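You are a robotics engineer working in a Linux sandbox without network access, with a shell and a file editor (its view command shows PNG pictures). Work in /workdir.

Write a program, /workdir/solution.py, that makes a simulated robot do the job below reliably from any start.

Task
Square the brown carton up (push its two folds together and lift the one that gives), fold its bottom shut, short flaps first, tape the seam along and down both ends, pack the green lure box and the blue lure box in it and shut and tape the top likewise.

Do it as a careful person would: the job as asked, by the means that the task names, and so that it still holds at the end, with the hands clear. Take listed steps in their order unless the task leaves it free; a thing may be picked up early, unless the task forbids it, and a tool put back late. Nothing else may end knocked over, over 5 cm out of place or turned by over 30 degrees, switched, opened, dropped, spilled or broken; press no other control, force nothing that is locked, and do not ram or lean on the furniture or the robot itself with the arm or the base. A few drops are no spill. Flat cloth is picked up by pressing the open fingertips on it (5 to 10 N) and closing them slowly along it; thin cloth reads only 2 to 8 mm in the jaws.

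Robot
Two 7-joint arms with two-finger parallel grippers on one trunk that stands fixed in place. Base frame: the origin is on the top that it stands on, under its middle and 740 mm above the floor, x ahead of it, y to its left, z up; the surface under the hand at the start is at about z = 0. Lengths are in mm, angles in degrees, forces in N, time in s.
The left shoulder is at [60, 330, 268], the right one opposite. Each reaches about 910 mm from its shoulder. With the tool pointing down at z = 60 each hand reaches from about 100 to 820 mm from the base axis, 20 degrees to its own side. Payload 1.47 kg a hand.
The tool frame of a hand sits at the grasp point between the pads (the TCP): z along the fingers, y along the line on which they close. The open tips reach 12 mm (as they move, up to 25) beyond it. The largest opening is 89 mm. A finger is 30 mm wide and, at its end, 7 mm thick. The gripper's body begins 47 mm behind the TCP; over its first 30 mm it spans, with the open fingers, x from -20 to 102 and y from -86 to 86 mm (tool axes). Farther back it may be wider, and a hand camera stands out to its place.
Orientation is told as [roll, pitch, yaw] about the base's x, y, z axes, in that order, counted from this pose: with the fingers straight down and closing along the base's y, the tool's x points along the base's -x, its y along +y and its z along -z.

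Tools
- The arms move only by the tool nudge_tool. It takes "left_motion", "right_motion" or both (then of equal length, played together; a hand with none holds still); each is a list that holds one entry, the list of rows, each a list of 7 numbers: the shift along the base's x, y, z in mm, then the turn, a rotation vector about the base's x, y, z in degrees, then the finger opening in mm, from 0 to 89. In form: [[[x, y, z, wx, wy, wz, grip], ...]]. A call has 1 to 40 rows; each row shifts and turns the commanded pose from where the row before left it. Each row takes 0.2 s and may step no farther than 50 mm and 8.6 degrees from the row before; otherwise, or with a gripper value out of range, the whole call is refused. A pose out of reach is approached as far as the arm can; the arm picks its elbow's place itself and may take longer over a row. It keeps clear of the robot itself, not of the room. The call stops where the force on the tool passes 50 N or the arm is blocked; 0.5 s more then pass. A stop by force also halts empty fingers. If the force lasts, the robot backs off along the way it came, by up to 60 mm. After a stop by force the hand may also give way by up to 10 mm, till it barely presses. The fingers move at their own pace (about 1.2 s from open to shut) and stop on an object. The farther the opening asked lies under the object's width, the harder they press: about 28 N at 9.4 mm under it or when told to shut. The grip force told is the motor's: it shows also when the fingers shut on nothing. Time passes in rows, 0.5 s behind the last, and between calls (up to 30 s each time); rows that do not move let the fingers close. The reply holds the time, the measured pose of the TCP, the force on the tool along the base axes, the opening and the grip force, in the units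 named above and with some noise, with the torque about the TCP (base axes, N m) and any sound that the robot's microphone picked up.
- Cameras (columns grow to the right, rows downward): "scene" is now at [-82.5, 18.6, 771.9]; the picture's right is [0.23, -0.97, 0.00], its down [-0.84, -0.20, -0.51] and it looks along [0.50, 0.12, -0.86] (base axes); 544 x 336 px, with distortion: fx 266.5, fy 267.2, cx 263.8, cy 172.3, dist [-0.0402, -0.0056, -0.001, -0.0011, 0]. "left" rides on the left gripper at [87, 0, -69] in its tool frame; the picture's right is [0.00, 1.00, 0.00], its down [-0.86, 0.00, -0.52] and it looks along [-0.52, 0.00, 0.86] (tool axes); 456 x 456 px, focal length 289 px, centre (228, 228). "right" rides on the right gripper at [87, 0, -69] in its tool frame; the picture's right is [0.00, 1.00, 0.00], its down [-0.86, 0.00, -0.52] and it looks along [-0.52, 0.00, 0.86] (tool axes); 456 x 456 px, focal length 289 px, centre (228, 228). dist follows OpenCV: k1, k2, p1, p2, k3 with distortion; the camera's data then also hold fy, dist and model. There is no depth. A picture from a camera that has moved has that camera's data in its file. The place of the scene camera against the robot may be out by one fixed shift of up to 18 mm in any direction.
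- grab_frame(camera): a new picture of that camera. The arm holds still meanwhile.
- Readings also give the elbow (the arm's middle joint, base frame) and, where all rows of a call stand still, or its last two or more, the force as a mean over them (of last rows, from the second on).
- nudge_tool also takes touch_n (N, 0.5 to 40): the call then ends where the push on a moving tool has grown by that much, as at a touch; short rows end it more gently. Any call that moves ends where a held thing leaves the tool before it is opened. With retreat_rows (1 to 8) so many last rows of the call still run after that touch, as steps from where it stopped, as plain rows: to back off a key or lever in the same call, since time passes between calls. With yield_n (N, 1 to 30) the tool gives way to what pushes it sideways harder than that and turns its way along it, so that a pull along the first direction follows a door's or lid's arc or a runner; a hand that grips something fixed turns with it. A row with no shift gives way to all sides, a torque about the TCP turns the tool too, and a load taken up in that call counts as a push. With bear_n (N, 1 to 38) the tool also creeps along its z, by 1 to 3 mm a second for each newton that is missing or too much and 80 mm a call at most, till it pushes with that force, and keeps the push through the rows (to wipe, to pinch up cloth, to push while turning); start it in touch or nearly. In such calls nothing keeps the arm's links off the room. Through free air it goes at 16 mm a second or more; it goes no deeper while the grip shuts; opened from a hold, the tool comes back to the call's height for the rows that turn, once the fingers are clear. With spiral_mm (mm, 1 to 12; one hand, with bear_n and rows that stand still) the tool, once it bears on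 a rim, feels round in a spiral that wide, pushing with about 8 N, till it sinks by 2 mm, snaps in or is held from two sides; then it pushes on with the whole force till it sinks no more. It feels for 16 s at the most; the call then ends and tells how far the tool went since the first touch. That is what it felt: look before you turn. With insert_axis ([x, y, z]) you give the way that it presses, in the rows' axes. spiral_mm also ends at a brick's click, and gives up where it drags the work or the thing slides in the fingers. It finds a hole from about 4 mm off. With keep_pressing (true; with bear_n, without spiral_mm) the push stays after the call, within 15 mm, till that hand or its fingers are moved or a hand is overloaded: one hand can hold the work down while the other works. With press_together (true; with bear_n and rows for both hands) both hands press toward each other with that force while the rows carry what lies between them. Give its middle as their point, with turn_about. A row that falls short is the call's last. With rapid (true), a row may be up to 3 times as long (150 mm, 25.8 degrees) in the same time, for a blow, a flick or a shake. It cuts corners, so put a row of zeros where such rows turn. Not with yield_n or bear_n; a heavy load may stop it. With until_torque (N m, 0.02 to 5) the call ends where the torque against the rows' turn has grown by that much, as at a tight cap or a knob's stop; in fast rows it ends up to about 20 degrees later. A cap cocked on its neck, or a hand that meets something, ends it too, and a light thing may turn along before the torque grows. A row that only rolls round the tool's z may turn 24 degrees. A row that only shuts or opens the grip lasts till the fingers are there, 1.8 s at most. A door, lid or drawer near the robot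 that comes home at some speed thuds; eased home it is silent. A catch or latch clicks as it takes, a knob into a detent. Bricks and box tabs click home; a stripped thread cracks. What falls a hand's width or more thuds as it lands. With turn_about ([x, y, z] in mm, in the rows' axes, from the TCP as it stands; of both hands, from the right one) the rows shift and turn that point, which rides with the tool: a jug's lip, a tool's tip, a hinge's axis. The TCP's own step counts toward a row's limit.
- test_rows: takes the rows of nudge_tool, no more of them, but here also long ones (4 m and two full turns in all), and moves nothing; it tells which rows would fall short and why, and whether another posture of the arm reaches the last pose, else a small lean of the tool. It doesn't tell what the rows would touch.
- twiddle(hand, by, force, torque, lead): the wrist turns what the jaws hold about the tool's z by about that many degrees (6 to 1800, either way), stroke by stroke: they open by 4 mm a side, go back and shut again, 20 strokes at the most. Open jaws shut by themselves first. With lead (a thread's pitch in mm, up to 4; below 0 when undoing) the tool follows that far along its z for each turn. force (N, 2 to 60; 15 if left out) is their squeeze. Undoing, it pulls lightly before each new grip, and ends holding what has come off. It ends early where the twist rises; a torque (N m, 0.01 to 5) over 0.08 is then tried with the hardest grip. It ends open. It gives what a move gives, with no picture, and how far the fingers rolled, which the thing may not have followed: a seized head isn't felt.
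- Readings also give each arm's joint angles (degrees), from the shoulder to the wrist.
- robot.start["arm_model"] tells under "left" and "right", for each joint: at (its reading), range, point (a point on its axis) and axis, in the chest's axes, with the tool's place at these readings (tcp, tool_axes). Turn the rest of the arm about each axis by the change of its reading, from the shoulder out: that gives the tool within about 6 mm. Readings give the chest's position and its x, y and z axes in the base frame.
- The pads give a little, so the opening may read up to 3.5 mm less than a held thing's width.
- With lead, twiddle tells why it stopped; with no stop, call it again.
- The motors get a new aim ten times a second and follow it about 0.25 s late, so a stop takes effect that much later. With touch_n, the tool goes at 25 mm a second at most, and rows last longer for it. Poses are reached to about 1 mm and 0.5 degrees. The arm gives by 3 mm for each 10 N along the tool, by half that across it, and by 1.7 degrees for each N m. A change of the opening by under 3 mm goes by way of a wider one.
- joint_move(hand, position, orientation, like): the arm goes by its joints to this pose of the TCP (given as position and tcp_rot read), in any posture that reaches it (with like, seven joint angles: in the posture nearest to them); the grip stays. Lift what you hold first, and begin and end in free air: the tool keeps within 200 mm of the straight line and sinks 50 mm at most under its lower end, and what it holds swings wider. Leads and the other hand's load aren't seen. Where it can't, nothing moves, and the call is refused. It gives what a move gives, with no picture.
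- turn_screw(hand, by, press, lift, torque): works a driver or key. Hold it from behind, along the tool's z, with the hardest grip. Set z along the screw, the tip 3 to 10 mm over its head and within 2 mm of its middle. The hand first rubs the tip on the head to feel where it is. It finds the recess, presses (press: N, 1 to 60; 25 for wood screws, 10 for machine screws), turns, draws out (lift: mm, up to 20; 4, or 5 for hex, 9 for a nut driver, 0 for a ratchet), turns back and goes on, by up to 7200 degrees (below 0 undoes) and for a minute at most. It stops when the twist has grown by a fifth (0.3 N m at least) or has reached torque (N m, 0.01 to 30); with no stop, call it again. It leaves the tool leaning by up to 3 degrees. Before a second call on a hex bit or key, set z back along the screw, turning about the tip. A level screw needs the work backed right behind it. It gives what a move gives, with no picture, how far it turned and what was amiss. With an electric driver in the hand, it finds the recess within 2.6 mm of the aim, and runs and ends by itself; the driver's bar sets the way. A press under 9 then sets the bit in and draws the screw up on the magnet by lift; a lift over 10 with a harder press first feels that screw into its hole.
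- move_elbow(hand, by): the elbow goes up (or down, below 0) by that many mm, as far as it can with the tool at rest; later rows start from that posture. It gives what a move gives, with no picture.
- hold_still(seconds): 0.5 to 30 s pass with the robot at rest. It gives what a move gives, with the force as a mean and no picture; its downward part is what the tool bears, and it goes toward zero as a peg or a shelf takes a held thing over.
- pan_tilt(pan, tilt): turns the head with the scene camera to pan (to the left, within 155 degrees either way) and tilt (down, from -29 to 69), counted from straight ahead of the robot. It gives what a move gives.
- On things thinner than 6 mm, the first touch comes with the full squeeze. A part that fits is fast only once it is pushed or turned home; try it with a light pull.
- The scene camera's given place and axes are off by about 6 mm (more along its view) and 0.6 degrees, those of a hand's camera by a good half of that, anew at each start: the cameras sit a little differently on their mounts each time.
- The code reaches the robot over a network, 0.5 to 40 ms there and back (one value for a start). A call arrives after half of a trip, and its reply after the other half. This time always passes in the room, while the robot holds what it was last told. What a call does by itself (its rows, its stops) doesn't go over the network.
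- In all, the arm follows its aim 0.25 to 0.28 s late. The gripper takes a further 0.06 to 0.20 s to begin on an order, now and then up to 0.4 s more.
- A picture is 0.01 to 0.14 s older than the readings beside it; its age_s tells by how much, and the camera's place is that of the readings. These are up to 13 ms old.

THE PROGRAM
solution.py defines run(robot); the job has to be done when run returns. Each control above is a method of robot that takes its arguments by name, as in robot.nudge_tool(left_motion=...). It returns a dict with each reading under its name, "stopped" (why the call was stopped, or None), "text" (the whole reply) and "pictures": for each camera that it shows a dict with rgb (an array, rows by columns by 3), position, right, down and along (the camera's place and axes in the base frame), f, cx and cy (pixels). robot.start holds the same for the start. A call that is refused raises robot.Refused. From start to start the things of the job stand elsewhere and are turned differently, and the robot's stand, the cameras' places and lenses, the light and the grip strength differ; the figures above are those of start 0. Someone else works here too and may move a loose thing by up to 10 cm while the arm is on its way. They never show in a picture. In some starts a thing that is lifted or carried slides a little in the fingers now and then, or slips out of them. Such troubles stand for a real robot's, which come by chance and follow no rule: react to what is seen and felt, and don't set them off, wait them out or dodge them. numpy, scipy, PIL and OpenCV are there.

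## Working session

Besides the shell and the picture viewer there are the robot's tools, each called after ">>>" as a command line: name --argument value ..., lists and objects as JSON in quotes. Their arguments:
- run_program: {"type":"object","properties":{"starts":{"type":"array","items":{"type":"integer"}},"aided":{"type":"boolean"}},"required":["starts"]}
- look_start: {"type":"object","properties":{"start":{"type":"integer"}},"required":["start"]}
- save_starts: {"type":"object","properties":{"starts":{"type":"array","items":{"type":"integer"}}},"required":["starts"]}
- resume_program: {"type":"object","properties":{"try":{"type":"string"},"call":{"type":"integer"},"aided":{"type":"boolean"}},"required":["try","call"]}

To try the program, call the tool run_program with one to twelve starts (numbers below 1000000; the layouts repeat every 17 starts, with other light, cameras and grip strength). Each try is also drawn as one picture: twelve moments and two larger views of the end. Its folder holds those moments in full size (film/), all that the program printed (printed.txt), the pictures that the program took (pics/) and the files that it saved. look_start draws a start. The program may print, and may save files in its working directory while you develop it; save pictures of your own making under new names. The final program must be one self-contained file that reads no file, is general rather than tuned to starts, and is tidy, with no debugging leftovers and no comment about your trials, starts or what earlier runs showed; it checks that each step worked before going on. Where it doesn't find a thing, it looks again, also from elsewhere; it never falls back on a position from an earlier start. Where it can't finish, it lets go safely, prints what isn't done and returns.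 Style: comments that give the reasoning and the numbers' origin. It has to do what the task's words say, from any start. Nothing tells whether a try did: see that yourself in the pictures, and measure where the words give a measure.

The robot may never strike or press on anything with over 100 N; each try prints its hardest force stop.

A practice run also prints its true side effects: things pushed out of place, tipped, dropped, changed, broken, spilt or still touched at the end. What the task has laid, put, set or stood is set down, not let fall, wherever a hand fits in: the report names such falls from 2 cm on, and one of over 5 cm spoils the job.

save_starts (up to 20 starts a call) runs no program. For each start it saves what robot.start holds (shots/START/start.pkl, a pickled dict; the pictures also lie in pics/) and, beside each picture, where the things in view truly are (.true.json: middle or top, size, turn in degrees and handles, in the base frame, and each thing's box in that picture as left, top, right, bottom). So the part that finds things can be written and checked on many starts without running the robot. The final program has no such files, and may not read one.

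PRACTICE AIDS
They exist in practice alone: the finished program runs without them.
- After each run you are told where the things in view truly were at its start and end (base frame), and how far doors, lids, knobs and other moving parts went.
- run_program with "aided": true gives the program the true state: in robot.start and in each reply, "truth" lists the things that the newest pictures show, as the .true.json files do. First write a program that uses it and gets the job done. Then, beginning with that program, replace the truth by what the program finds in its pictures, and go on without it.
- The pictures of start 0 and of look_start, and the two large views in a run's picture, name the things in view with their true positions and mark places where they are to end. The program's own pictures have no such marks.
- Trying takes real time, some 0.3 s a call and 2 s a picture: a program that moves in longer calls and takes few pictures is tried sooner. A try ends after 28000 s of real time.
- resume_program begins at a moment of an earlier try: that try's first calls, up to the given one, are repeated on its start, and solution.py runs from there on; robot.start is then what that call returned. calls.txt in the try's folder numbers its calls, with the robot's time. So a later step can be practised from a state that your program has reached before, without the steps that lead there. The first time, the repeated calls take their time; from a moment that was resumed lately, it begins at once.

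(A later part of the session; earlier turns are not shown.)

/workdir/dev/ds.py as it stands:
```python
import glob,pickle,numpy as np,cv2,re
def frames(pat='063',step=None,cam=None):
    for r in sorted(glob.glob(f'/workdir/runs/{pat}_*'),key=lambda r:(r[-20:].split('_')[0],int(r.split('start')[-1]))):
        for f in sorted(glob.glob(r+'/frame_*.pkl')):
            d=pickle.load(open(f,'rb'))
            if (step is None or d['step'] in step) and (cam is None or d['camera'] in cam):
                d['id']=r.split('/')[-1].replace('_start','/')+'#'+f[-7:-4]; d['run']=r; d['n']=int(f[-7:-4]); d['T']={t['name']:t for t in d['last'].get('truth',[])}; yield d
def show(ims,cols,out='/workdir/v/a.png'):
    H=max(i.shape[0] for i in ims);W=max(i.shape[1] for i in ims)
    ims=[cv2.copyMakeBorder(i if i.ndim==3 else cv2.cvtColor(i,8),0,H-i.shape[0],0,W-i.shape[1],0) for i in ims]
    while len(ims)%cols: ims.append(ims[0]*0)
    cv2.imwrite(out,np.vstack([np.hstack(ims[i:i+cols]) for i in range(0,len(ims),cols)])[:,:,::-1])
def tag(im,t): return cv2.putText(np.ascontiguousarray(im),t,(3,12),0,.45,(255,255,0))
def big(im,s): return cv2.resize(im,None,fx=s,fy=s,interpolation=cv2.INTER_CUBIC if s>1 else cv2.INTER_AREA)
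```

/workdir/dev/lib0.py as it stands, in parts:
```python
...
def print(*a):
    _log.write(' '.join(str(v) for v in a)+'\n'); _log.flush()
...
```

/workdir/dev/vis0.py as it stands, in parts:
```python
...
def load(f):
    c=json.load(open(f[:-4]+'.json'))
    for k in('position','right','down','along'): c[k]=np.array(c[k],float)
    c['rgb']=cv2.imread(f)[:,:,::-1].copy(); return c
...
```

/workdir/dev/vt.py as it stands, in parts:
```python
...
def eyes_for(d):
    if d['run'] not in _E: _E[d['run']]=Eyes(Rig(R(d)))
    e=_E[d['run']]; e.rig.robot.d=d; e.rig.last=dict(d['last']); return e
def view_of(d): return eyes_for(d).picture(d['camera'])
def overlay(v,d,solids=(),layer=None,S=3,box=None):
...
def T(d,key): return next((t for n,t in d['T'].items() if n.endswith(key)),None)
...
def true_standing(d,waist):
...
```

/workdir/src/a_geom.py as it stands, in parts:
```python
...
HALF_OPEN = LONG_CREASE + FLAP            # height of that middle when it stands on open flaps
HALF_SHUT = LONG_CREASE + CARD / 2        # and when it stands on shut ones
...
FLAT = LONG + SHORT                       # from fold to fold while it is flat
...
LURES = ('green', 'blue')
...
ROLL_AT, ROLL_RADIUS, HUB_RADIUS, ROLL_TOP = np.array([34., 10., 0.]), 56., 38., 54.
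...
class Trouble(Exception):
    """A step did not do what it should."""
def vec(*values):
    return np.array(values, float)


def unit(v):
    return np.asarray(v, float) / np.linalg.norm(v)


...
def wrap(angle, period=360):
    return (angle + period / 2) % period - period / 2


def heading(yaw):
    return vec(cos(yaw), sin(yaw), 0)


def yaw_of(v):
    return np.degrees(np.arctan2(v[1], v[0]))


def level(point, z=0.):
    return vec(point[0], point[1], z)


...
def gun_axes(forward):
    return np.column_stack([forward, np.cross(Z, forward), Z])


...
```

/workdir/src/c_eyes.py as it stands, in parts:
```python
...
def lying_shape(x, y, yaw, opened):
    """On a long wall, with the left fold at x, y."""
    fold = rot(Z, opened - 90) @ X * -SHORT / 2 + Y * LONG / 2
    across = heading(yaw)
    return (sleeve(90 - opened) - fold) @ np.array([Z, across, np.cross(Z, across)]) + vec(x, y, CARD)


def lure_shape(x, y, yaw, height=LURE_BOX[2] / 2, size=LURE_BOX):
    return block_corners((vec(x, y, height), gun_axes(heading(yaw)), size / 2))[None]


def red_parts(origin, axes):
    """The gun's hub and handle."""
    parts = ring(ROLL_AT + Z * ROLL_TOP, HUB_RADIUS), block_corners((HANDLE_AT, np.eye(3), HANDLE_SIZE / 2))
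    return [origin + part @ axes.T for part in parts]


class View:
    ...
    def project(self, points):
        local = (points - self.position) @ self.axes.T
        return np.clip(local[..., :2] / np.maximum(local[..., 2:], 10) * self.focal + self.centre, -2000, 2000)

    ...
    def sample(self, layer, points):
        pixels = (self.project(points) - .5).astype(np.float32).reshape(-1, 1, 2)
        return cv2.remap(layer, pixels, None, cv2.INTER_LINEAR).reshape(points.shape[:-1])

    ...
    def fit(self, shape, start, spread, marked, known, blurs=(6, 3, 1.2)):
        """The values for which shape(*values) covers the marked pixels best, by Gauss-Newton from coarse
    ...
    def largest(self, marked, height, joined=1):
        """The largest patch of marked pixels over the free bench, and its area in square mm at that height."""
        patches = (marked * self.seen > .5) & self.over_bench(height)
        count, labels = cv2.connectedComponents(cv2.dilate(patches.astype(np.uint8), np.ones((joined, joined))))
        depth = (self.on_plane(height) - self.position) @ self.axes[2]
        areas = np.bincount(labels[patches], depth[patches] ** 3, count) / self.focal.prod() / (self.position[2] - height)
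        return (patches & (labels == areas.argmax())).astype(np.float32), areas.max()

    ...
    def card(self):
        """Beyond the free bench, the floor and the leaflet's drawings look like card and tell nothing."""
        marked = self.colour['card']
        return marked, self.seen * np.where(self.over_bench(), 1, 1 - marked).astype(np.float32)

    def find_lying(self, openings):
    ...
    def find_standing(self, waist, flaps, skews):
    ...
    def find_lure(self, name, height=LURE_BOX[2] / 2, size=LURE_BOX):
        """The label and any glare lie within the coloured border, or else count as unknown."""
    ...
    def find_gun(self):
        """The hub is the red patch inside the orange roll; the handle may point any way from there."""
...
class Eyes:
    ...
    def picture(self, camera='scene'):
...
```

```bash
cd /workdir; cat >> src/c_eyes.py <<'E'

    def calibrate(self, views):
        """Correct the head camera so that it sees the flat carton where some other views do."""
        found = [view.find_lying((2,)) for view in views]
        if min(score for score, _ in found) < .8:
            raise Trouble('the left camera does not see the flat carton')
        middle = np.mean([fold - across * FLAT / 2 for _, (fold, across, _) in found], axis=0)
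        across = unit(sum(across * np.sign(across[1]) for _, (_, across, _) in found))
        self.correction = np.zeros(3), np.eye(3)
        view = self.picture()
        score, seen = view.find_lying((2,))
        if score < .8 or np.linalg.norm(seen[0] - seen[1] * FLAT / 2 - middle) > 50:
            raise Trouble('the cameras disagree about the flat carton')
        solids = lying_shape(*(middle + across * FLAT / 2)[:2], yaw_of(across), 2) - view.position

        def correction(values):
            return vec(*values[:3]), Rotation.from_rotvec(values[3:], degrees=True).as_matrix()

        def shape(*values):
            shift, turn = correction(values)
            return view.position + (solids - shift) @ turn

        # The spreads are the stated errors of the camera's place and axes.
        self.correction = correction(view.fit(shape, np.zeros(6), (10, 10, 10, .6, .6, .6), *view.card()))
E
cd dev; cat >> vt.py <<'E'
import os
def calibrated(pat):
    """eyes per run, calibrated as in step 3"""
    fn=f'/tmp/cal_{pat}.pkl'
    if os.path.exists(fn): return pickle.load(open(fn,'rb'))
    out={}; runs={}
    for d in frames(pat,step=(0,3)): runs.setdefault(d['run'],[]).append(d)
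    for r,ds_ in runs.items():
        view_of(ds_[0])
        lefts=[d for d in ds_ if d['step']==3 and d['camera']=='left'][-2:]
        if len(lefts)<2: continue
        views=[view_of(d) for d in lefts]; e=eyes_for(ds_[-1]); e.calibrate(views); out[r]=e.correction,e.bench
    pickle.dump(out,open(fn,'wb')); return out
def cview(d,cal):
    e=eyes_for(d); e.correction,e.bench=cal[d['run']]; return e.picture(d['camera'])
E
cat > t2.py <<'E'
from vt import *
cal=calibrated('063')
for r,(c,b) in cal.items(): print(r[-8:],c[0],Rotation.from_matrix(c[1]).as_rotvec(degrees=True)*10)
seen=set()
for d in frames('063',step=(6,7,8,10,11,13),cam=('scene',)):
    k=(d['run'],d['step'])
    if k in seen: continue
    seen.add(k)
    waist=HALF_OPEN if d['step']<=10 else HALF_SHUT
    tr=true_standing(d,waist)
    if tr is None: continue
    v=cview(d,cal)
    flaps={6:(0,0,0),7:(0,0,0),8:(87,0,0),10:(90,90,90),11:(0,0,0),13:(0,0,0)}[d['step']]
    t0=time.process_time(); s,r=v.find_standing(waist,flaps,(-45,-25,0,25,45) if d['step']==6 else (0,)); dt=time.process_time()-t0
    if r is None: print(d['id'],d['step'],'none'); continue
    print(d['id'],d['step'],f'{s:.2f}',r[:2]-tr[0][:2],f'yaw {wrap(r[2]-tr[1],180):.1f} skew {r[3]:.1f}/{tr[2]:.1f}',r[4:],f't{dt:.1f}')
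E
python3 t2.py
```

```text
_start10 [-24.8   8.4  10.2] [ 5.1 -8.5 -5.5]
_start11 [-13.8   6.2  15. ] [ 1.2 -5.3  7.7]
_start12 [-7.3  8.3 17.4] [-2.  -9.  12.3]
3_start0 [-22.  -10.4   2.2] [-9.1  0.2  3.4]
3_start1 [-15.3  -4.4  18.3] [-1.4 -7.2  1.8]
3_start2 [-21.9   3.4  18.6] [ 6.9 -4.4 -5.5]
3_start3 [-15.    3.6  12.6] [ 0.1 -5.1  2.2]
3_start4 [-17.6  -2.   16.7] [ 2.3 -5.5 -1. ]
3_start5 [-12.   -3.9  16.3] [-6.  -6.1  4.9]
3_start6 [-26.8   2.2  14.3] [-6.5 -1.6  4.5]
3_start8 [-3.7 10.3  5.2] [  5.2 -10.8  -0.8]
3_start9 [-25.3   5.4  16. ] [-1.9 -8.   5.8]
063/11#072 6 0.90 [0.5 2.1] yaw -0.3 skew 18.8/18.2 [ 0.5 16.5 -5. ] t1.7
063/11#087 7 0.93 [0.2 1.9] yaw 0.3 skew 1.4/0.3 [ 0.4  0.3 -4.3] t0.8
063/11#096 8 0.95 [-0.5  2.8] yaw -0.4 skew 1.0/1.4 [95.5 42.5 -3.5] t0.7
063/11#212 10 0.95 [-0.6  3.5] yaw 0.1 skew -0.5/-0.4 [90.  90.  63.9] t0.6
063/11#247 11 0.93 [38.6  1.7] yaw 0.3 skew 1.1/0.2 [-1.8 -6.   0. ] t0.7
063/12#072 6 0.91 [2.5 1.1] yaw -0.5 skew 18.3/18.1 [ 0.6 15.6 -4. ] t1.7
063/12#087 7 0.94 [ 2.8 -0. ] yaw 0.4 skew 0.9/-0.5 [-0.1 33.9 -3.3] t0.7
063/12#096 8 0.94 [1.5 2. ] yaw -0.1 skew 1.4/1.7 [94.  -4.2 -2.4] t0.8
063/12#197 10 0.96 [0.8 1.2] yaw -0.4 skew 1.2/1.0 [87.9 81.5 90. ] t0.7
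063/12#231 11 0.91 [-1.6 -1.7] yaw -0.1 skew 0.0/0.9 [ 0.8 -2.2 -2.3] t0.7
063/12#262 13 0.76 [-1.4 -2.1] yaw -0.1 skew 0.3/0.9 [ 1.2 -1.7 -3. ] t0.7
063/0#107 6 0.94 [3.  0.6] yaw 0.5 skew 16.1/15.4 [-0.8 17.1 -2.8] t1.7
063/0#122 7 0.96 [ 1.1 -1.3] yaw 0.3 skew 1.3/0.2 [-0.7 34.4 -1.2] t0.8
063/0#131 8 0.96 [ 2.2 -0.3] yaw -0.2 skew 0.9/1.3 [85.6 -0.9 -1.4] t0.8
063/0#233 10 0.97 [ 2.7 -0.3] yaw -0.3 skew 0.9/0.8 [90.  90.  53.7] t0.8
063/0#267 11 0.94 [-0.6 -2.9] yaw -0.1 skew 0.3/0.8 [ 0.2 10.6  0. ] t0.7
063/0#298 13 0.81 [-0.6 -2.6] yaw -0.1 skew 0.3/0.8 [ 0.3 10.6 -5.1] t0.7
063/1#079 6 0.91 [3.7 3.4] yaw 0.2 skew 22.9/22.3 [-0.1 18.3 -3.3] t1.8
063/1#094 7 0.94 [2.4 0.4] yaw 0.1 skew 2.3/0.8 [-0.2  0.1 -1.8] t0.8
063/1#103 8 0.94 [2.  2.2] yaw 0.1 skew 0.4/0.6 [88.8 37.3 -1.3] t0.8
063/1#207 10 0.94 [2.3 3.5] yaw 0.7 skew -0.9/-0.7 [90.  90.  69.6] t0.7
063/1#242 11 0.82 [-0.9 -2.1] yaw 0.7 skew -0.2/0.9 [ -4.1  16.7 -35.9] t0.7
063/1#288 13 0.38 [ 17.  -95.7] yaw 61.8 skew -3.0/-0.5 [ 89.2  11.9 120.4] t0.9
063/2#091 6 0.90 [ 1.  -4.8] yaw -0.4 skew 14.9/14.3 [ 1.4  0.6 -3.2] t1.7
063/2#106 7 0.93 [-1.  -7.1] yaw 0.2 skew 2.7/0.0 [ 0.6 31.4 -1. ] t0.8
063/2#115 8 0.93 [-1.1 -0.2] yaw -0.1 skew -0.2/0.8 [88.4 55.3 -0.4] t0.7
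063/2#217 10 0.92 [-0.8 -1.2] yaw -0.2 skew -0.7/-0.4 [89.8 90.  90. ] t0.6
063/2#248 11 0.90 [38.6 -4.7] yaw -0.4 skew 1.2/0.7 [-1.6 -8.8  0. ] t0.7
063/3#090 6 0.90 [3.1 0.3] yaw 0.3 skew 13.9/13.3 [ 0.4  2.2 -3.8] t1.9
063/3#105 7 0.93 [ 2.  -1.2] yaw 0.4 skew 2.8/0.8 [-0.3  2.8 -2.2] t0.8
063/3#114 8 0.93 [1.6 2.4] yaw -0.3 skew 0.4/1.4 [85.9 53.2 -1.4] t0.8
063/3#225 10 0.92 [2.5 1.4] yaw -0.8 skew 0.7/0.4 [90.  90.  50.5] t0.7
063/3#260 11 0.89 [-1.1 -2.1] yaw 0.0 skew 0.7/0.4 [ 0.8 -2.7 -3.9] t0.8
063/3#291 13 0.76 [-1.2 -2.3] yaw 0.2 skew 0.9/0.4 [ 1.  -2.6 -3.5] t0.8
063/4#072 6 0.92 [2.9 0.7] yaw -0.2 skew 18.8/18.5 [-0.2 18.  -3.9] t1.8
063/4#087 7 0.94 [ 2.2 -1. ] yaw -0.5 skew 0.5/0.0 [-0.9 33.5 -3.7] t0.8
063/4#096 8 0.95 [2.2 0.6] yaw -0.3 skew 0.8/0.9 [83.6 -2.7 -2.7] t0.8
063/4#201 10 0.95 [2.7 0.2] yaw -0.6 skew 0.3/0.3 [81.5 90.1 90. ] t0.6
063/4#235 11 0.90 [ 0.3 -0.6] yaw 0.1 skew 0.7/0.2 [ 0.1 -3.7 -2.1] t0.8
063/5#072 6 0.91 [4.6 1.1] yaw -0.3 skew 16.5/15.7 [ 0.5 14.6 -4.3] t1.7
063/5#087 7 0.94 [ 4.1 -0.1] yaw 0.2 skew 0.9/-0.6 [-1.1 33.8 -3.2] t0.8
063/5#096 8 0.94 [4.1 2.4] yaw -0.3 skew 1.1/1.5 [85.5 -0.9 -2.6] t0.8
063/5#201 10 0.96 [4.6 2.3] yaw 0.3 skew 0.6/0.8 [90.  76.5 52.4] t0.6
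063/5#235 11 0.91 [ 1.3 -0.6] yaw -0.3 skew 0.4/0.7 [ 1.1  8.1 -6.7] t0.7
063/5#268 13 0.76 [ 1.5 -0.5] yaw -0.2 skew 0.3/0.7 [ 1.5  1.7 -5.5] t0.8
063/6#071 6 0.90 [-0.1 -1.9] yaw -0.5 skew 22.2/21.4 [ 0.3 18.8 -4.1] t1.7
063/6#086 7 0.94 [-0.3 -3.3] yaw 0.6 skew 1.6/-0.4 [-0.5 32.8 -2.7] t0.8
063/6#095 8 0.95 [-0.2 -1.4] yaw 0.1 skew 1.4/1.6 [87.2 37.6 -2.6] t0.8
063/6#209 10 0.95 [ 0.1 -1.6] yaw -0.2 skew 0.1/0.2 [81.7 75.1 53.9] t0.7
063/6#242 11 0.90 [-2.5 -3.6] yaw 0.2 skew 0.7/0.2 [ 0.4 -3.7 -3.8] t0.8
063/6#275 13 0.77 [-3.2 -3.7] yaw 0.2 skew 0.6/0.2 [ 1.2 -3.6 -4.7] t0.8
063/8#089 6 0.87 [0.1 1.9] yaw -0.3 skew 25.6/25.1 [ 3.1  4.1 -2.2] t1.8
063/8#104 7 0.93 [-0.2 -0. ] yaw -0.6 skew 1.2/-0.3 [-0.4 31.4 -1.7] t0.9
063/8#113 8 0.91 [0.5 3.1] yaw -0.5 skew 0.3/0.7 [88.8 -3.  -1.5] t0.9
063/8#225 10 0.91 [0.2 3.9] yaw -0.3 skew 0.2/0.7 [90. 90. 90.] t0.7
063/8#259 11 0.90 [-3.6 -0.8] yaw -0.3 skew 0.6/0.7 [ 0.5  0.1 -3.7] t0.7
063/8#291 13 0.78 [-3.8 -0.2] yaw -0.3 skew 0.6/0.7 [ 0.9 -0.1 -3.2] t0.8
063/9#072 6 0.90 [ 2.  -2.9] yaw -0.1 skew 15.8/15.4 [ 0.7  5.3 -5.4] t1.8
063/9#087 7 0.93 [ 0.1 -6.2] yaw -0.5 skew 1.6/-0.5 [-0.  32.9 -3.6] t0.8
063/9#096 8 0.95 [-0.4 -0.6] yaw 0.5 skew -0.2/0.3 [90.2 27.5 -2.9] t0.8
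063/9#210 10 0.94 [-1.3 -0.7] yaw 0.2 skew -0.7/-0.7 [90.1 90.  90. ] t0.6
063/9#245 11 0.93 [37.4 -3. ] yaw -0.2 skew 1.1/0.2 [-1.6 -6.6  0. ] t0.7
```

```bash
cd /workdir/dev; cat > t3.py <<'E'
from vt import *
cal=calibrated('063')
for d in frames('063',step=(0,1,11,12)):
    if d['step']==0 and (d['camera']!='scene' or d['n']>5): continue
    out=[]
    v=None
    for name in LURES:
        t=T(d,name+' lure box')
        if not t or t['centre'][2]>20: continue
        if d['camera']!='scene' and np.linalg.norm(vec(*d['last'][d['camera']+'_position'])[:2]-t['centre'][:2])>70: continue
        if d['camera']=='scene' and d['step']==1: continue
        v=v or cview(d,cal)
        s,r=v.find_lure(name)
        out.append(f"{name[0]} none" if r is None else f"{name[0]} {s:.2f} {r[:2]-t['centre'][:2]} {wrap(r[2]-t['yaw'],180):.1f}")
    if out: print(d['id'],d['step'],d['camera'],*out)
E
python3 t3.py
```

```text
063/10#004 0 scene g 0.92 [0.8 5.7] 0.2 b 0.19 [-85.5  10.6] 31.9
063/10#014 1 right g 0.95 [ 1.4 -4.5] -0.3
063/11#004 0 scene g 0.79 [-5.6  7.5] 0.3 b 0.24 [51.7 49. ] -4.6
063/11#014 1 right g 0.92 [ 2.9 -0.8] -0.6
063/11#247 11 scene g 0.79 [-6.4  7.7] -0.0 b 0.23 [49.4 48.5] -3.3
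063/11#248 11 scene g 0.78 [-6.6  7.8] 0.1 b 0.24 [50.2 49.2] -4.2
063/11#251 11 right g 0.98 [1.4 0.5] -0.3
063/11#259 11 scene b 0.24 [50.6 48.9] -3.6
063/11#268 11 scene g 0.79 [-6.1  7.9] -0.3 b 0.24 [49.1 48.7] -3.5
063/11#269 11 scene g 0.79 [-6.4  7.9] -0.3 b 0.24 [51.9 49.4] -4.3
063/11#270 11 scene g 0.79 [-6.1  7.9] -0.4 b 0.24 [49.8 48.5] -3.9
063/11#273 11 right g 0.98 [2.  0.9] -0.7
063/11#284 11 scene g 0.79 [-6.5  7.7] -0.2 b 0.24 [48.2 48.5] -2.0
063/11#285 11 scene g 0.79 [-6.2  7.6] -0.2 b 0.24 [50.  49.3] -3.2
063/11#286 11 scene g 0.79 [-6.3  7.6] -0.2 b 0.24 [50.9 48.9] -4.7
063/11#289 11 right g 0.98 [1.5 0.5] -0.4
063/11#300 11 scene g 0.79 [-6.4  7.7] -0.2 b 0.23 [52.1 49.3] -4.6
063/11#301 11 scene g 0.79 [-6.6  7.7] -0.3 b 0.24 [50.7 49.4] -3.6
063/11#302 11 scene g 0.79 [-6.3  7.8] -0.3 b 0.24 [51.2 49. ] -3.9
063/11#303 11 scene g 0.79 [-6.4  7.7] -0.3 b 0.24 [50.2 49. ] -3.2
063/11#306 11 right g 0.97 [1.7 0.4] -0.4
063/11#317 11 scene g 0.79 [-7.  8.] -0.4 b 0.24 [49.6 48.7] -3.0
063/11#318 11 scene g 0.78 [-7.1  7.9] -0.4 b 0.23 [51.6 49.4] -3.9
063/11#319 11 scene g 0.78 [-7.2  8. ] -0.4 b 0.24 [50.3 49.4] -3.2
063/11#322 11 right g 0.98 [1.5 0.8] -0.5
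063/11#333 11 scene g 0.79 [-6.2  7.3] -0.2 b 0.24 [49.4 48.6] -3.6
063/11#334 11 scene g 0.79 [-5.8  7.2] -0.4 b 0.24 [51. 49.] -4.0
063/11#335 11 scene g 0.80 [-6.3  7.2] -0.3 b 0.24 [50.2 49.2] -3.3
063/11#336 11 scene g 0.79 [-6.2  7.2] -0.2 b 0.24 [48.3 48. ] -2.3
063/11#339 11 right g 0.98 [1.8 0.1] -0.3
063/11#350 11 scene g 0.80 [-6.7  7.8] 0.2 b 0.23 [48.8 47.8] -3.5
063/11#351 11 scene g 0.80 [-6.9  7.8] 0.1 b 0.24 [49.2 49. ] -2.6
063/11#352 11 scene g 0.80 [-6.9  7.8] 0.1 b 0.24 [50.1 49.1] -3.5
063/11#355 11 right g 0.97 [1.  0.7] -0.3
063/11#366 11 scene g 0.79 [-6.6  7.3] 0.1 b 0.23 [49.4 48.3] -3.7
063/11#367 11 scene g 0.78 [-6.5  7.3] 0.2 b 0.23 [49.3 48.2] -3.3
063/11#368 11 scene g 0.78 [-6.5  7.2] -0.0 b 0.24 [50.3 49.2] -3.4
063/11#369 11 scene g 0.79 [-6.5  7.2] 0.0 b 0.23 [51.9 49.4] -4.3
063/11#372 11 right g 0.98 [1.2 0.2] -0.3
063/11#383 11 scene g 0.80 [-6.7  7.2] -0.1 b 0.24 [51.4 49. ] -3.8
063/11#384 11 scene g 0.80 [-7.   7.2] -0.1 b 0.24 [50.6 49.2] -2.5
063/11#385 11 scene g 0.80 [-6.8  7.2] -0.1 b 0.24 [51.7 49.5] -4.6
063/11#388 11 right g 0.98 [1.3 0.1] -0.1
063/11#399 11 scene g 0.79 [-6.3  7.4] -0.1 b 0.24 [52.  49.3] -4.7
063/12#005 0 scene g 0.73 [-0.5  6. ] 0.2 b 0.75 [-6.5 14.6] -0.3
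063/12#015 1 left g 0.97 [1.8 6.5] -0.3
063/12#231 11 scene g 0.78 [-8.8  5.8] -0.3 b 0.71 [-7.1 16.2] -0.6
063/12#232 11 scene g 0.78 [-8.7  5.8] -0.2 b 0.77 [-5.9 13.9] -0.1
063/12#235 11 left g 0.94 [4.4 2.6] -0.4
063/12#246 12 scene b 0.73 [-6.6 16. ] -0.5
063/12#247 12 scene b 0.72 [-6.5 15.2] -0.2
063/12#251 12 right b none
063/0#005 0 scene g 0.93 [1. 4.] 0.5 b 0.71 [-29.2  22.6] -4.6
063/0#016 1 right b 0.98 [ 2.6 -5.7] -0.8
063/0#034 1 right g 0.97 [ 8.5 -2. ] -0.3
063/0#267 11 scene g 0.91 [-2.2  5. ] 0.9 b 0.65 [-3.8  6.3] -1.5
063/0#268 11 scene g 0.90 [-1.9  5. ] 0.8 b 0.66 [-3.8  6.2] -1.3
063/0#272 11 right g 0.97 [ 6.3 -2.8] -0.2
063/0#283 12 scene b 0.65 [-4.6  6.3] -1.4
063/0#284 12 scene b 0.65 [-3.9  6.2] -1.0
063/0#287 12 left b 0.97 [-0.  -1.7] 0.0
063/1#005 0 scene g 0.89 [-3.   6.5] -0.9 b 0.70 [-0.8  4.6] -1.3
063/1#015 1 left b 0.98 [5.1 1. ] -0.0
063/1#242 11 scene g 0.89 [-2.6  5.8] -1.0 b 0.64 [0.4 3.5] 2.1
063/1#243 11 scene g 0.89 [-2.5  5.8] -0.8 b 0.64 [0.3 3.6] 2.2
063/1#244 11 scene g 0.90 [-2.8  6.2] -1.1 b 0.62 [0.4 3.1] 2.1
063/1#247 11 left g 0.97 [ 4.1 -1.7] 0.5
063/1#258 11 scene g 0.91 [-3.5  5. ] -1.4 b 0.64 [0.3 3.6] 2.2
063/1#259 11 scene g 0.91 [-3.5  4.9] -1.4 b 0.63 [0.3 3.6] 2.2
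063/1#262 11 left g 0.98 [ 1.7 -2.7] 0.1
063/1#273 12 scene b 0.63 [0.5 3.5] 2.1
063/1#274 12 scene b 0.63 [0.4 3.5] 2.0
063/1#277 12 left b 0.84 [2.4 2. ] -0.3
063/2#004 0 scene g 0.92 [-2.9  2.1] -0.1 b 0.85 [-0.1  5.6] 1.4
063/2#015 1 right b 0.92 [-0.2  3. ] 0.2
063/2#033 1 right g 0.96 [ 2.2 -2.3] -0.4
063/2#248 11 scene g 0.93 [-5.8  3.7] -0.0 b 0.64 [-0.9  4.7] 1.0
063/2#249 11 scene g 0.93 [-5.9  3.4] 0.2 b 0.64 [-1.   4.8] 0.9
063/2#253 11 right g 0.95 [-4.8  1.9] 0.7
063/2#260 11 scene b 0.64 [-0.7  4.7] 0.4
063/2#269 11 scene g 0.93 [-6.6  4.2] -0.1 b 0.64 [-1.   4.7] 1.0
063/2#270 11 scene g 0.93 [-6.6  4.1] -0.3 b 0.64 [-1.   4.8] 1.0
063/2#274 11 right g 0.95 [-3.7  2.4] 0.5
063/2#281 11 scene b 0.64 [-1.   4.6] 0.7
063/2#286 11 scene b none
063/3#004 0 scene g 0.95 [-1.3  3.8] 0.2 b 0.86 [-1.2  9.5] -0.8
063/3#014 1 right b none
063/3#032 1 right g 0.97 [-3.7 -3.2] -0.0
063/3#260 11 scene g 0.94 [-3.3  7.2] -0.3 b 0.87 [3.2 9.8] -0.1
063/3#261 11 scene g 0.94 [-3.3  7.2] -0.3 b 0.89 [2.8 9.8] -0.2
063/3#265 11 right g 0.98 [3.4 3.3] 0.6
063/3#276 12 scene b 0.89 [2.9 9.5] -0.3
063/3#277 12 scene b 0.89 [2.8 9.6] -0.4
063/3#280 12 left b 0.88 [-0.2  8. ] 0.0
063/4#004 0 scene g 0.90 [0.3 4.8] 0.2 b 0.85 [-1.9  6.8] 0.9
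063/4#014 1 right g 0.97 [3.2 1.3] 0.0
063/4#235 11 scene g 0.93 [-1.1  5.9] -0.8 b 0.85 [-2.   6.8] 0.9
063/4#236 11 scene g 0.93 [-1.1  6.2] -1.0 b 0.85 [-2.1  6.7] 0.8
063/4#239 11 left g 0.93 [5.6 1.3] -0.3
063/4#242 11 scene g none b none
063/4#245 11 scene g 0.93 [-0.9  5.9] -0.9 b 0.85 [-2.2  6.4] 1.9
063/4#246 11 scene g 0.93 [-1.1  6.1] -1.0 b 0.37 [ 8.8 52.2] -44.8
063/4#249 11 left g 0.93 [5.3 1.1] -0.3
063/4#252 11 scene g none b 0.85 [-0.9  5.7] -0.7
063/4#255 11 scene g 0.93 [-0.9  5.8] -0.8 b 0.87 [-2.4  6.2] 0.3
063/4#256 11 scene g 0.93 [-1.1  6. ] -0.9 b 0.87 [-2.6  6.1] 0.4
063/4#259 11 left g 0.93 [5.7 1.5] -0.3
063/4#262 11 scene g none b none
063/4#265 11 scene g 0.93 [-0.8  6.1] -0.9 b 0.32 [70.1 -5.4] -50.4
063/4#266 11 scene g 0.93 [-0.9  6. ] -0.8 b 0.31 [61.3  1.5] -61.8
063/4#269 11 left g 0.93 [6.  1.4] -0.3
063/4#272 11 scene g none b none
063/4#275 11 scene g 0.93 [-1.1  6.1] -0.9 b 0.31 [70.4 -5.5] -57.9
063/4#276 11 scene g 0.93 [-1.   6.1] -0.9 b 0.31 [69.  -5.9] -58.5
063/4#279 11 left g 0.93 [5.3 1.4] -0.3
063/4#282 11 scene g none b none
063/5#004 0 scene g 0.76 [1.7 8.3] -1.6 b 0.35 [-25.7 -21.7] -4.9
063/5#014 1 right g 0.98 [-3.4  0.7] -0.1
063/5#235 11 scene g 0.53 [-3.   3.8] 3.4 b 0.35 [-31.2 -28.9] -4.6
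063/5#236 11 scene g 0.53 [-2.8  3.1] 4.0 b 0.35 [-30.  -26.8] -4.7
063/5#240 11 right g 0.96 [-1.6  3.6] 1.3
063/5#251 12 scene b 0.35 [-22.7 -19. ] -4.0
063/5#252 12 scene b 0.35 [-24.2 -20.8] -4.8
063/5#256 12 right b 0.98 [ 2.4 -3.2] 0.3
063/6#004 0 scene g 0.92 [-4.6  1.5] 0.7 b 0.60 [-75.4  32.2] 77.5
063/6#014 1 left g 0.96 [-1.6 -2.8] 0.6
063/6#242 11 scene g 0.86 [-69.6 -56.4] 86.9 b 0.60 [-73.4  32.7] 76.5
063/6#243 11 scene g 0.85 [-70.8 -56.4] 85.7 b 0.59 [-72.4  33.1] 75.3
063/6#247 11 right g 0.95 [-2.7 -1.2] 0.4
063/6#258 12 scene b 0.60 [-74.1  32.5] 76.4
063/6#259 12 scene b 0.59 [-74.2  32.2] 76.2
063/6#263 12 right b 0.96 [-2.2 -2.5] -0.1
063/8#004 0 scene g 0.78 [-2.8  6.6] -0.1 b 0.83 [1.8 9. ] 2.0
063/8#015 1 right b 0.96 [ 0.7 -0.5] 0.4
063/8#033 1 left g 0.96 [-5.6  0.2] -0.5
063/8#259 11 scene g 0.75 [-18.1 -12.7] -3.4 b 0.29 [66.1 49.3] -1.0
063/8#260 11 scene g 0.70 [-42.2 -43.5] -8.2 b 0.30 [74.9 52.2] -3.1
063/8#263 11 left g 0.97 [-2.3 -3.2] -0.2
063/8#274 12 scene b 0.30 [68.5 50.4] -0.8
063/8#275 12 scene b 0.29 [72.3 51.9] -2.0
063/8#279 12 right b 0.97 [-0.6  0.6] 0.3
063/9#004 0 scene g 0.54 [0.9 5.8] 1.3 b 0.38 [-20.1 -14.1] -3.0
063/9#014 1 right g 0.91 [-2.5 -4. ] 0.5
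063/9#245 11 scene g 0.69 [-7.1  4.2] -1.2 b 0.38 [-21.6 -16.3] -3.0
063/9#246 11 scene g 0.69 [-7.   4.9] -1.1 b 0.37 [-27.8 -25. ] -3.0
063/9#250 11 right g 0.91 [ 1.7 -5.9] 0.0
063/9#257 11 scene b 0.38 [-22.8 -18.7] -2.8
063/9#262 11 scene g none b 0.68 [-12.3 -93.2] 58.0
```

```bash
cd /workdir/dev; cat > t4.py <<'E'
from vt import *
cal=calibrated('063')
for d in frames('063',step=(0,9,14,15)):
    t=T(d,'tape gun')
    if not t or t['centre'][2]>35: continue
    if d['step']==0 and d['n']>6: continue
    if d['step']==14 and int(d['run'].split('start')[-1])>3: continue
    v=cview(d,cal)
    s,r=v.find_gun()
    print(d['id'],d['step'],d['camera'],"none" if r is None else f"{s:.2f} {r[0][:2]-t['centre'][:2]} {wrap(yaw_of(r[1])-t['yaw']):.1f}", t['centre'][:2],t['yaw'])
E
python3 t4.py
```

```text
063/10#004 0 scene none [187.0, -471.0] 7.0
063/10#005 0 right none [187.0, -471.0] 7.0
063/10#006 0 left none [187.0, -471.0] 7.0
063/11#004 0 scene none [270.0, -489.0] 11.0
063/11#005 0 right none [270.0, -489.0] 11.0
063/11#006 0 left none [270.0, -489.0] 11.0
063/11#106 9 right none [270.0, -489.0] 11.0
063/11#107 9 right none [270.0, -489.0] 11.0
063/11#111 9 right 0.92 [2. 0.] 0.8 [270.0, -489.0] 11.0
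063/11#116 9 scene none [272.0, -494.0] 13.0
063/11#119 9 right none [272.0, -494.0] 13.0
063/11#120 9 right none [272.0, -494.0] 13.0
063/11#123 9 right 0.92 [1.9 0.7] 0.1 [272.0, -494.0] 13.0
063/11#211 9 right none [273.0, -494.0] 12.0
063/12#005 0 scene none [177.0, -525.0] 1.0
063/12#006 0 right none [177.0, -525.0] 1.0
063/12#106 9 right none [177.0, -525.0] 1.0
063/12#107 9 right none [177.0, -525.0] 1.0
063/12#111 9 right 0.88 [ 1.4 -0.7] -0.2 [177.0, -525.0] 1.0
063/12#196 9 right none [178.0, -524.0] 0.0
063/12#444 15 right none [179.0, -525.0] -1.0
063/0#005 0 scene none [189.0, -512.0] 12.0
063/0#006 0 right none [189.0, -512.0] 12.0
063/0#141 9 right none [189.0, -512.0] 12.0
063/0#142 9 right none [189.0, -512.0] 12.0
063/0#146 9 right 0.92 [10.2 -1.1] 0.1 [189.0, -512.0] 12.0
063/0#232 9 right none [190.0, -512.0] 12.0
063/0#328 14 right none [190.0, -512.0] 12.0
063/0#329 14 right none [190.0, -512.0] 12.0
063/0#333 14 right 0.92 [ 9.6 -1. ] -0.3 [190.0, -512.0] 12.0
063/0#418 14 right none [190.0, -512.0] 12.0
063/0#419 15 right none [190.0, -512.0] 12.0
063/1#005 0 scene none [214.0, -524.0] 13.0
063/1#006 0 right none [214.0, -524.0] 13.0
063/1#113 9 right none [214.0, -524.0] 13.0
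063/1#114 9 right none [214.0, -524.0] 13.0
063/1#118 9 right 0.94 [6.9 0.7] 0.1 [214.0, -524.0] 13.0
063/1#206 9 right none [214.0, -524.0] 13.0
063/2#004 0 scene none [175.0, -491.0] 10.0
063/2#005 0 right none [175.0, -491.0] 10.0
063/2#006 0 left none [175.0, -491.0] 10.0
063/2#125 9 right none [175.0, -491.0] 10.0
063/2#126 9 right none [175.0, -491.0] 10.0
063/2#130 9 right none [175.0, -491.0] 10.0
063/2#216 9 right none [177.0, -492.0] 9.0
063/3#004 0 scene none [239.0, -555.0] 17.0
063/3#005 0 right none [239.0, -555.0] 17.0
063/3#006 0 left none [239.0, -555.0] 17.0
063/3#124 9 right none [239.0, -555.0] 17.0
063/3#125 9 right none [239.0, -555.0] 17.0
063/3#126 9 right none [239.0, -555.0] 17.0
063/3#129 9 right none [239.0, -555.0] 17.0
063/3#138 9 right none [274.0, -506.0] 10.0
063/3#141 9 right 0.94 [7.1 2.2] 0.6 [274.0, -506.0] 10.0
063/3#224 9 right none [274.0, -505.0] 10.0
063/3#321 14 right none [274.0, -505.0] 10.0
063/3#322 14 right none [274.0, -505.0] 10.0
063/3#325 14 right 0.94 [6.6 2.8] 0.3 [274.0, -505.0] 10.0
063/3#412 14 right none [275.0, -504.0] 9.0
063/3#413 15 right none [275.0, -504.0] 9.0
063/3#414 15 right none [275.0, -504.0] 9.0
063/3#415 15 right none [275.0, -504.0] 9.0
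063/3#418 15 right none [275.0, -504.0] 9.0
063/3#427 15 right none [240.0, -554.0] 17.0
063/4#004 0 scene none [222.0, -504.0] 16.0
063/4#005 0 right none [222.0, -504.0] 16.0
063/4#006 0 left none [222.0, -504.0] 16.0
063/4#106 9 right none [222.0, -504.0] 16.0
063/4#107 9 right none [222.0, -504.0] 16.0
063/4#111 9 right 0.94 [5.9 4.1] 0.1 [222.0, -504.0] 16.0
063/4#200 9 right none [223.0, -504.0] 16.0
063/5#004 0 scene none [175.0, -491.0] 10.0
063/5#005 0 right none [175.0, -491.0] 10.0
063/5#006 0 left none [175.0, -491.0] 10.0
063/5#106 9 right none [175.0, -491.0] 10.0
063/5#107 9 right none [175.0, -491.0] 10.0
063/5#111 9 right 0.94 [2.5 4.2] -0.0 [175.0, -491.0] 10.0
063/5#200 9 right none [176.0, -491.0] 10.0
063/5#387 15 right none [176.0, -491.0] 10.0
063/6#004 0 scene none [184.0, -488.0] -12.0
063/6#005 0 right none [184.0, -488.0] -12.0
063/6#006 0 left none [184.0, -488.0] -12.0
063/6#105 9 right none [184.0, -488.0] -12.0
063/6#106 9 right none [184.0, -488.0] -12.0
063/6#107 9 right none [184.0, -488.0] -12.0
063/6#110 9 right 0.88 [ 2.9 -1.6] -0.4 [184.0, -488.0] -12.0
063/6#119 9 right none [275.0, -504.0] 7.0
063/6#123 9 right 0.91 [4.8 0.7] 0.4 [275.0, -504.0] 7.0
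063/6#208 9 right none [276.0, -503.0] 7.0
063/6#391 15 right none [277.0, -504.0] 7.0
063/6#392 15 right none [277.0, -504.0] 7.0
063/6#393 15 right none [277.0, -504.0] 7.0
063/6#396 15 right none [277.0, -504.0] 7.0
063/6#405 15 right none [184.0, -487.0] -12.0
063/8#004 0 scene none [175.0, -487.0] -9.0
063/8#005 0 right none [175.0, -487.0] -9.0
063/8#006 0 left none [175.0, -487.0] -9.0
063/8#123 9 right none [175.0, -487.0] -9.0
063/8#124 9 right none [175.0, -487.0] -9.0
063/8#125 9 right none [175.0, -487.0] -9.0
063/8#128 9 right none [175.0, -487.0] -9.0
063/8#137 9 right none [273.0, -508.0] 8.0
063/8#140 9 right 0.90 [4.3 0.6] -0.0 [273.0, -508.0] 8.0
063/8#224 9 right none [274.0, -509.0] 8.0
063/8#409 15 right none [276.0, -509.0] 8.0
063/8#410 15 right none [276.0, -509.0] 8.0
063/8#411 15 right none [276.0, -509.0] 8.0
063/8#414 15 right none [276.0, -509.0] 8.0
063/8#423 15 right none [176.0, -486.0] -10.0
063/9#004 0 scene none [195.0, -517.0] -6.0
063/9#005 0 right none [195.0, -517.0] -6.0
063/9#006 0 left none [195.0, -517.0] -6.0
063/9#106 9 right none [195.0, -517.0] -6.0
063/9#107 9 right none [195.0, -517.0] -6.0
063/9#108 9 right none [195.0, -517.0] -6.0
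063/9#111 9 right none [195.0, -517.0] -6.0
063/9#120 9 right none [275.0, -506.0] 8.0
063/9#123 9 right 0.79 [ 2.3 -4.7] -0.9 [275.0, -506.0] 8.0
063/9#209 9 right none [276.0, -506.0] 7.0
```

```bash
cd /workdir/dev; cat > t5.py <<'E'
from vt import *
cal=calibrated('063')
ims=[]
want={'063/10#005','063/2#130','063/3#129','063/9#111','063/0#141','063/6#105'}
for d in frames('063',step=(0,9)):
    if d['id'] in want:
        v=cview(d,cal); t=T(d,'tape gun')
        s=red_parts(level(t['centre']),gun_axes(heading(t['yaw'])))
        ims+= [overlay(v,d,s,None,1),overlay(v,d,s,v.colour['red'],1),overlay(v,d,s,v.colour['orange'],1)]
        print(d['id'],v.largest(v.colour['orange'],ROLL_TOP,3)[1])
show(ims,6)
E
python3 t5.py
```

```text
063/10#005 1022.8704819063167
063/0#141 1373.0634679647592
063/2#130 1602.2565277687117
063/3#129 1440.9500869717967
063/6#105 1362.6324216155906
063/9#111 1671.6763057455319
```

View /workdir/v/a.png

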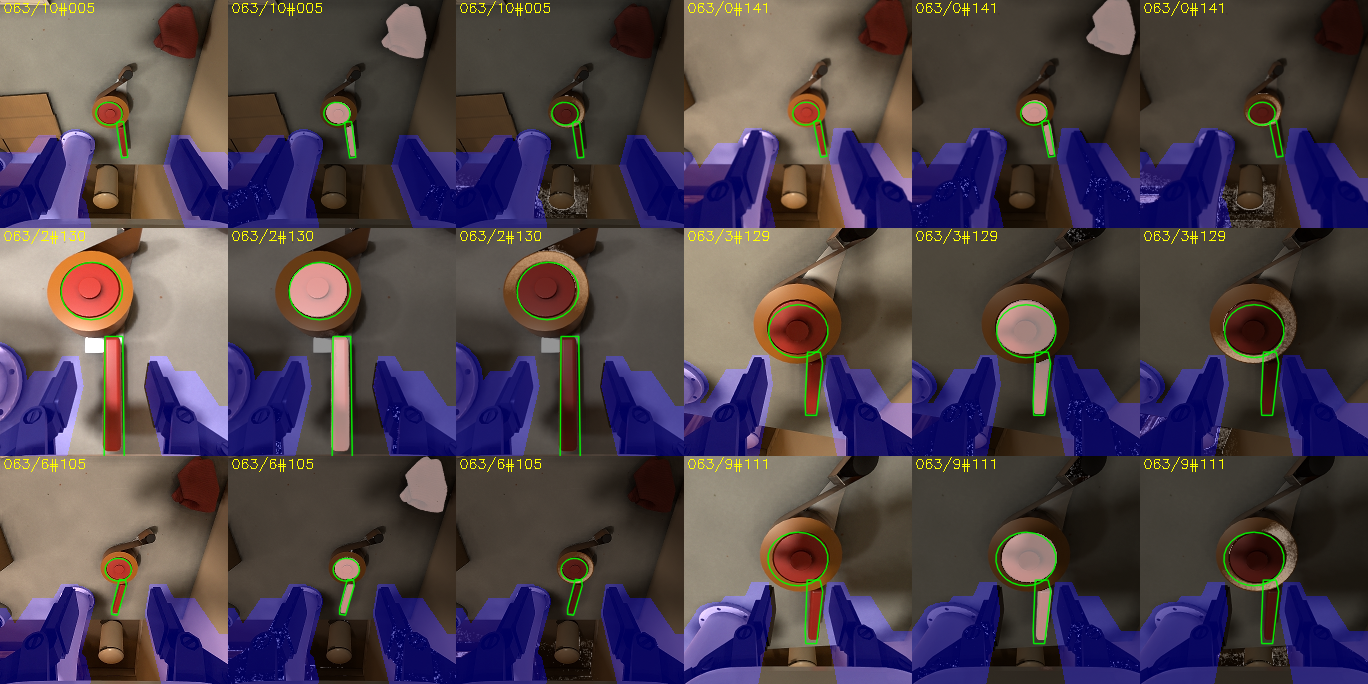

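```bash
cd /workdir/dev; cat > t5.py <<'E'
from vt import *
cal=calibrated('063')
ims=[]
want={'063/10#004','063/11#004','063/5#004','063/8#259','063/9#004','063/12#005','063/0#005','063/6#004'}
for d in frames('063',step=(0,11)):
    if d['id'] in want:
        v=cview(d,cal); t=T(d,'blue lure box')
        s=lure_shape(*t['centre'][:2],t['yaw'])
        c=v.project(vec(*t['centre'])).astype(int); box=(c[0]-35,c[1]-35,c[0]+35,c[1]+35)
        ims+= [overlay(v,d,(),None,4,box),overlay(v,d,s,v.colour['blue'],4,box)]
show(ims,4)
E
python3 t5.py
```

```text
(no output)
```

View /workdir/v/a.png

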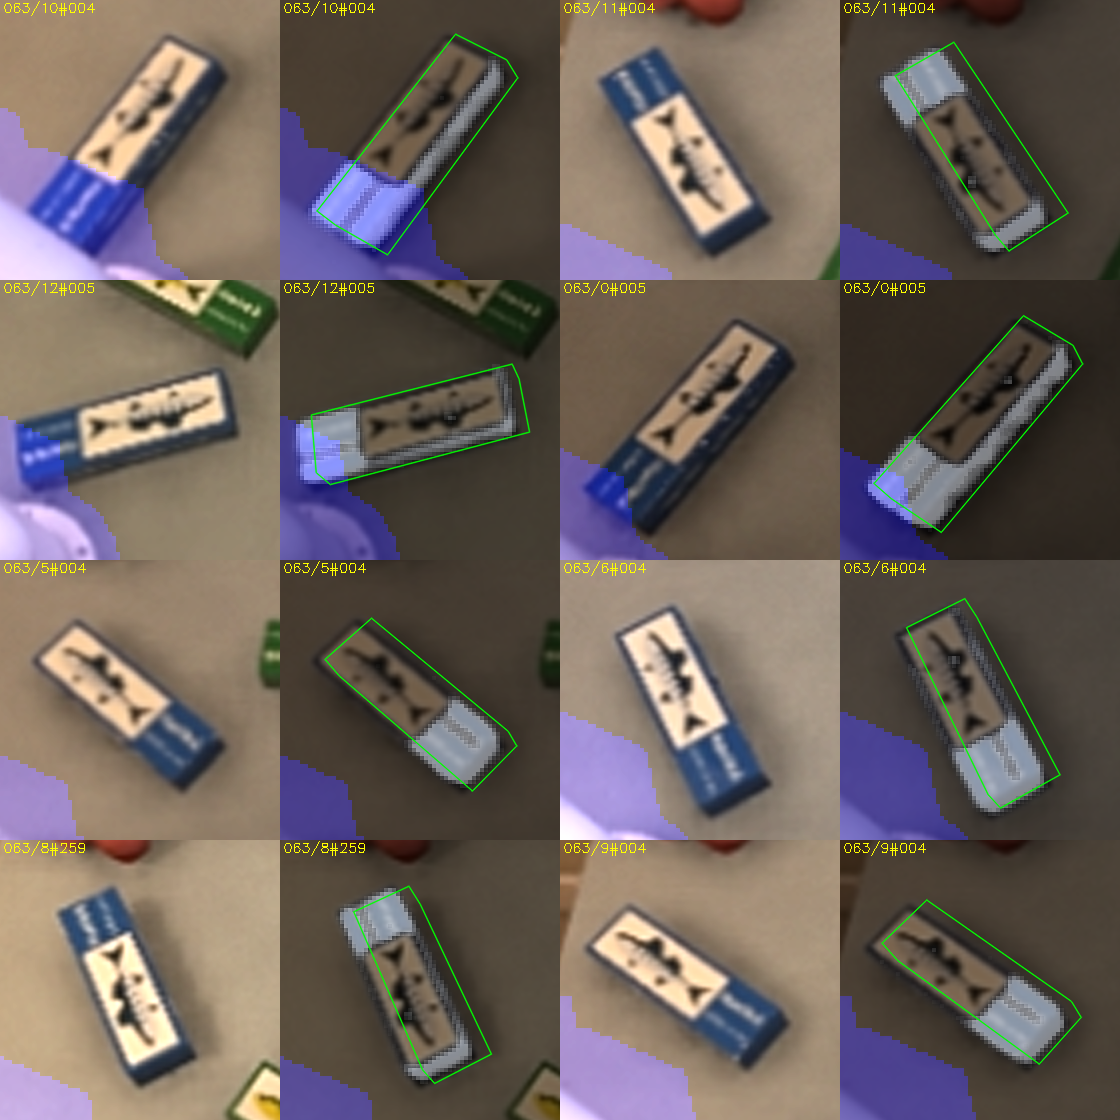

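```bash
cd /workdir/dev; cat > t5.py <<'E'
from vt import *
cal=calibrated('063')
ims=[]
want={'063/12#251','063/3#014','063/3#280','063/1#277'}
for d in frames('063',step=(1,12)):
    if d['id'] in want:
        v=cview(d,cal); t=T(d,'blue lure box')
        s=lure_shape(*t['centre'][:2],t['yaw'])
        ims+= [overlay(v,d,(),None,1),overlay(v,d,s,v.colour['blue'],1)]
        c=v.project(vec(*t['centre'])+heading(t['yaw'])*np.array([[-60],[60]])+Z*16).astype(int); print(d['id'],v.tint[c[:,1],c[:,0]]*10-cal[d['run']][1][d['camera']][:2]*10,cal[d['run']][1][d['camera']]*10)
show(ims,4)
# edge profile
for d in frames('063',step=(3,)):
    if d['id'] not in('063/10#044','063/0#079','063/2#063','063/2#058','063/11#039'): continue
    v=view_of(d); s,(f,u,_)=v.find_lying((2,)); a=np.cross(u,Z)
    px=np.linalg.norm(f-v.position)/v.focal[0]
    pts=f+Z*6-np.outer(np.arange(20,130,3),u)[None]+ (HALF_OPEN+np.arange(-4,4.1,1)*px)[:,None,None]*a
    print(d['id'],'card',v.sample(v.colour['card'],pts).mean(1)*10,'light',v.sample(v.light,pts).mean(1)*10,'blue',v.sample(np.ascontiguousarray(v.tint[...,1]),pts).mean(1)*10)
E
python3 t5.py
```

```text
063/12#251 [[-0.3  0.5]
 [ 2.1 -0.2]] [ 1.  -1.8 44.7]
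063/1#277 [[ 1.7 -1.9]
 [-3.5  4.9]] [ 1.2 -1.8 48.1]
063/3#014 [[ 0.1  0.4]
 [ 2.4 -1.5]] [ 1.4 -2.  45.2]
063/3#280 [[-0.5  0.8]
 [-0.5  2.9]] [ 1.  -1.7 49.6]
063/10#044 card [10.   9.2  6.8  3.3  0.   0.   0.   0.   0. ] light [-2.4 -2.3 -2.2 -1.7 -0.8 -0.5 -0.4 -0.4 -0.4] blue [-4.9 -4.6 -4.1 -3.3 -2.3 -1.9 -1.7 -1.6 -1.6]
063/11#039 card [10.  10.  10.   9.6  5.   0.1  0.   0.   0. ] light [-1.7 -1.7 -1.6 -1.6 -1.8 -1.2 -0.9 -0.8 -0.8] blue [-4.6 -4.6 -4.5 -4.3 -3.3 -1.7 -1.2 -1.2 -1.2]
063/0#079 card [10.  10.   9.7  8.2  4.6  1.1  0.   0.   0. ] light [-2.2 -2.2 -2.1 -1.9 -1.6 -0.9 -0.3 -0.2 -0.2] blue [-5.3 -5.2 -4.9 -4.4 -3.6 -2.7 -2.1 -1.8 -1.7]
063/2#058 card [10.  10.   9.6  6.6  0.8  0.   0.   0.   0. ] light [-1.2 -1.2 -1.1 -2.  -0.5  0.4  0.7  0.8  0.9] blue [-4.3 -4.2 -4.  -3.3 -1.5 -0.9 -0.9 -0.9 -0.9]
063/2#063 card [9.9 9.5 7.  3.  0.  0.  0.  0.  0. ] light [-2.2 -2.1 -2.1 -1.5 -0.9 -0.5 -0.4 -0.4 -0.4] blue [-4.1 -3.9 -3.4 -2.5 -1.6 -1.1 -0.9 -0.9 -0.9]
```

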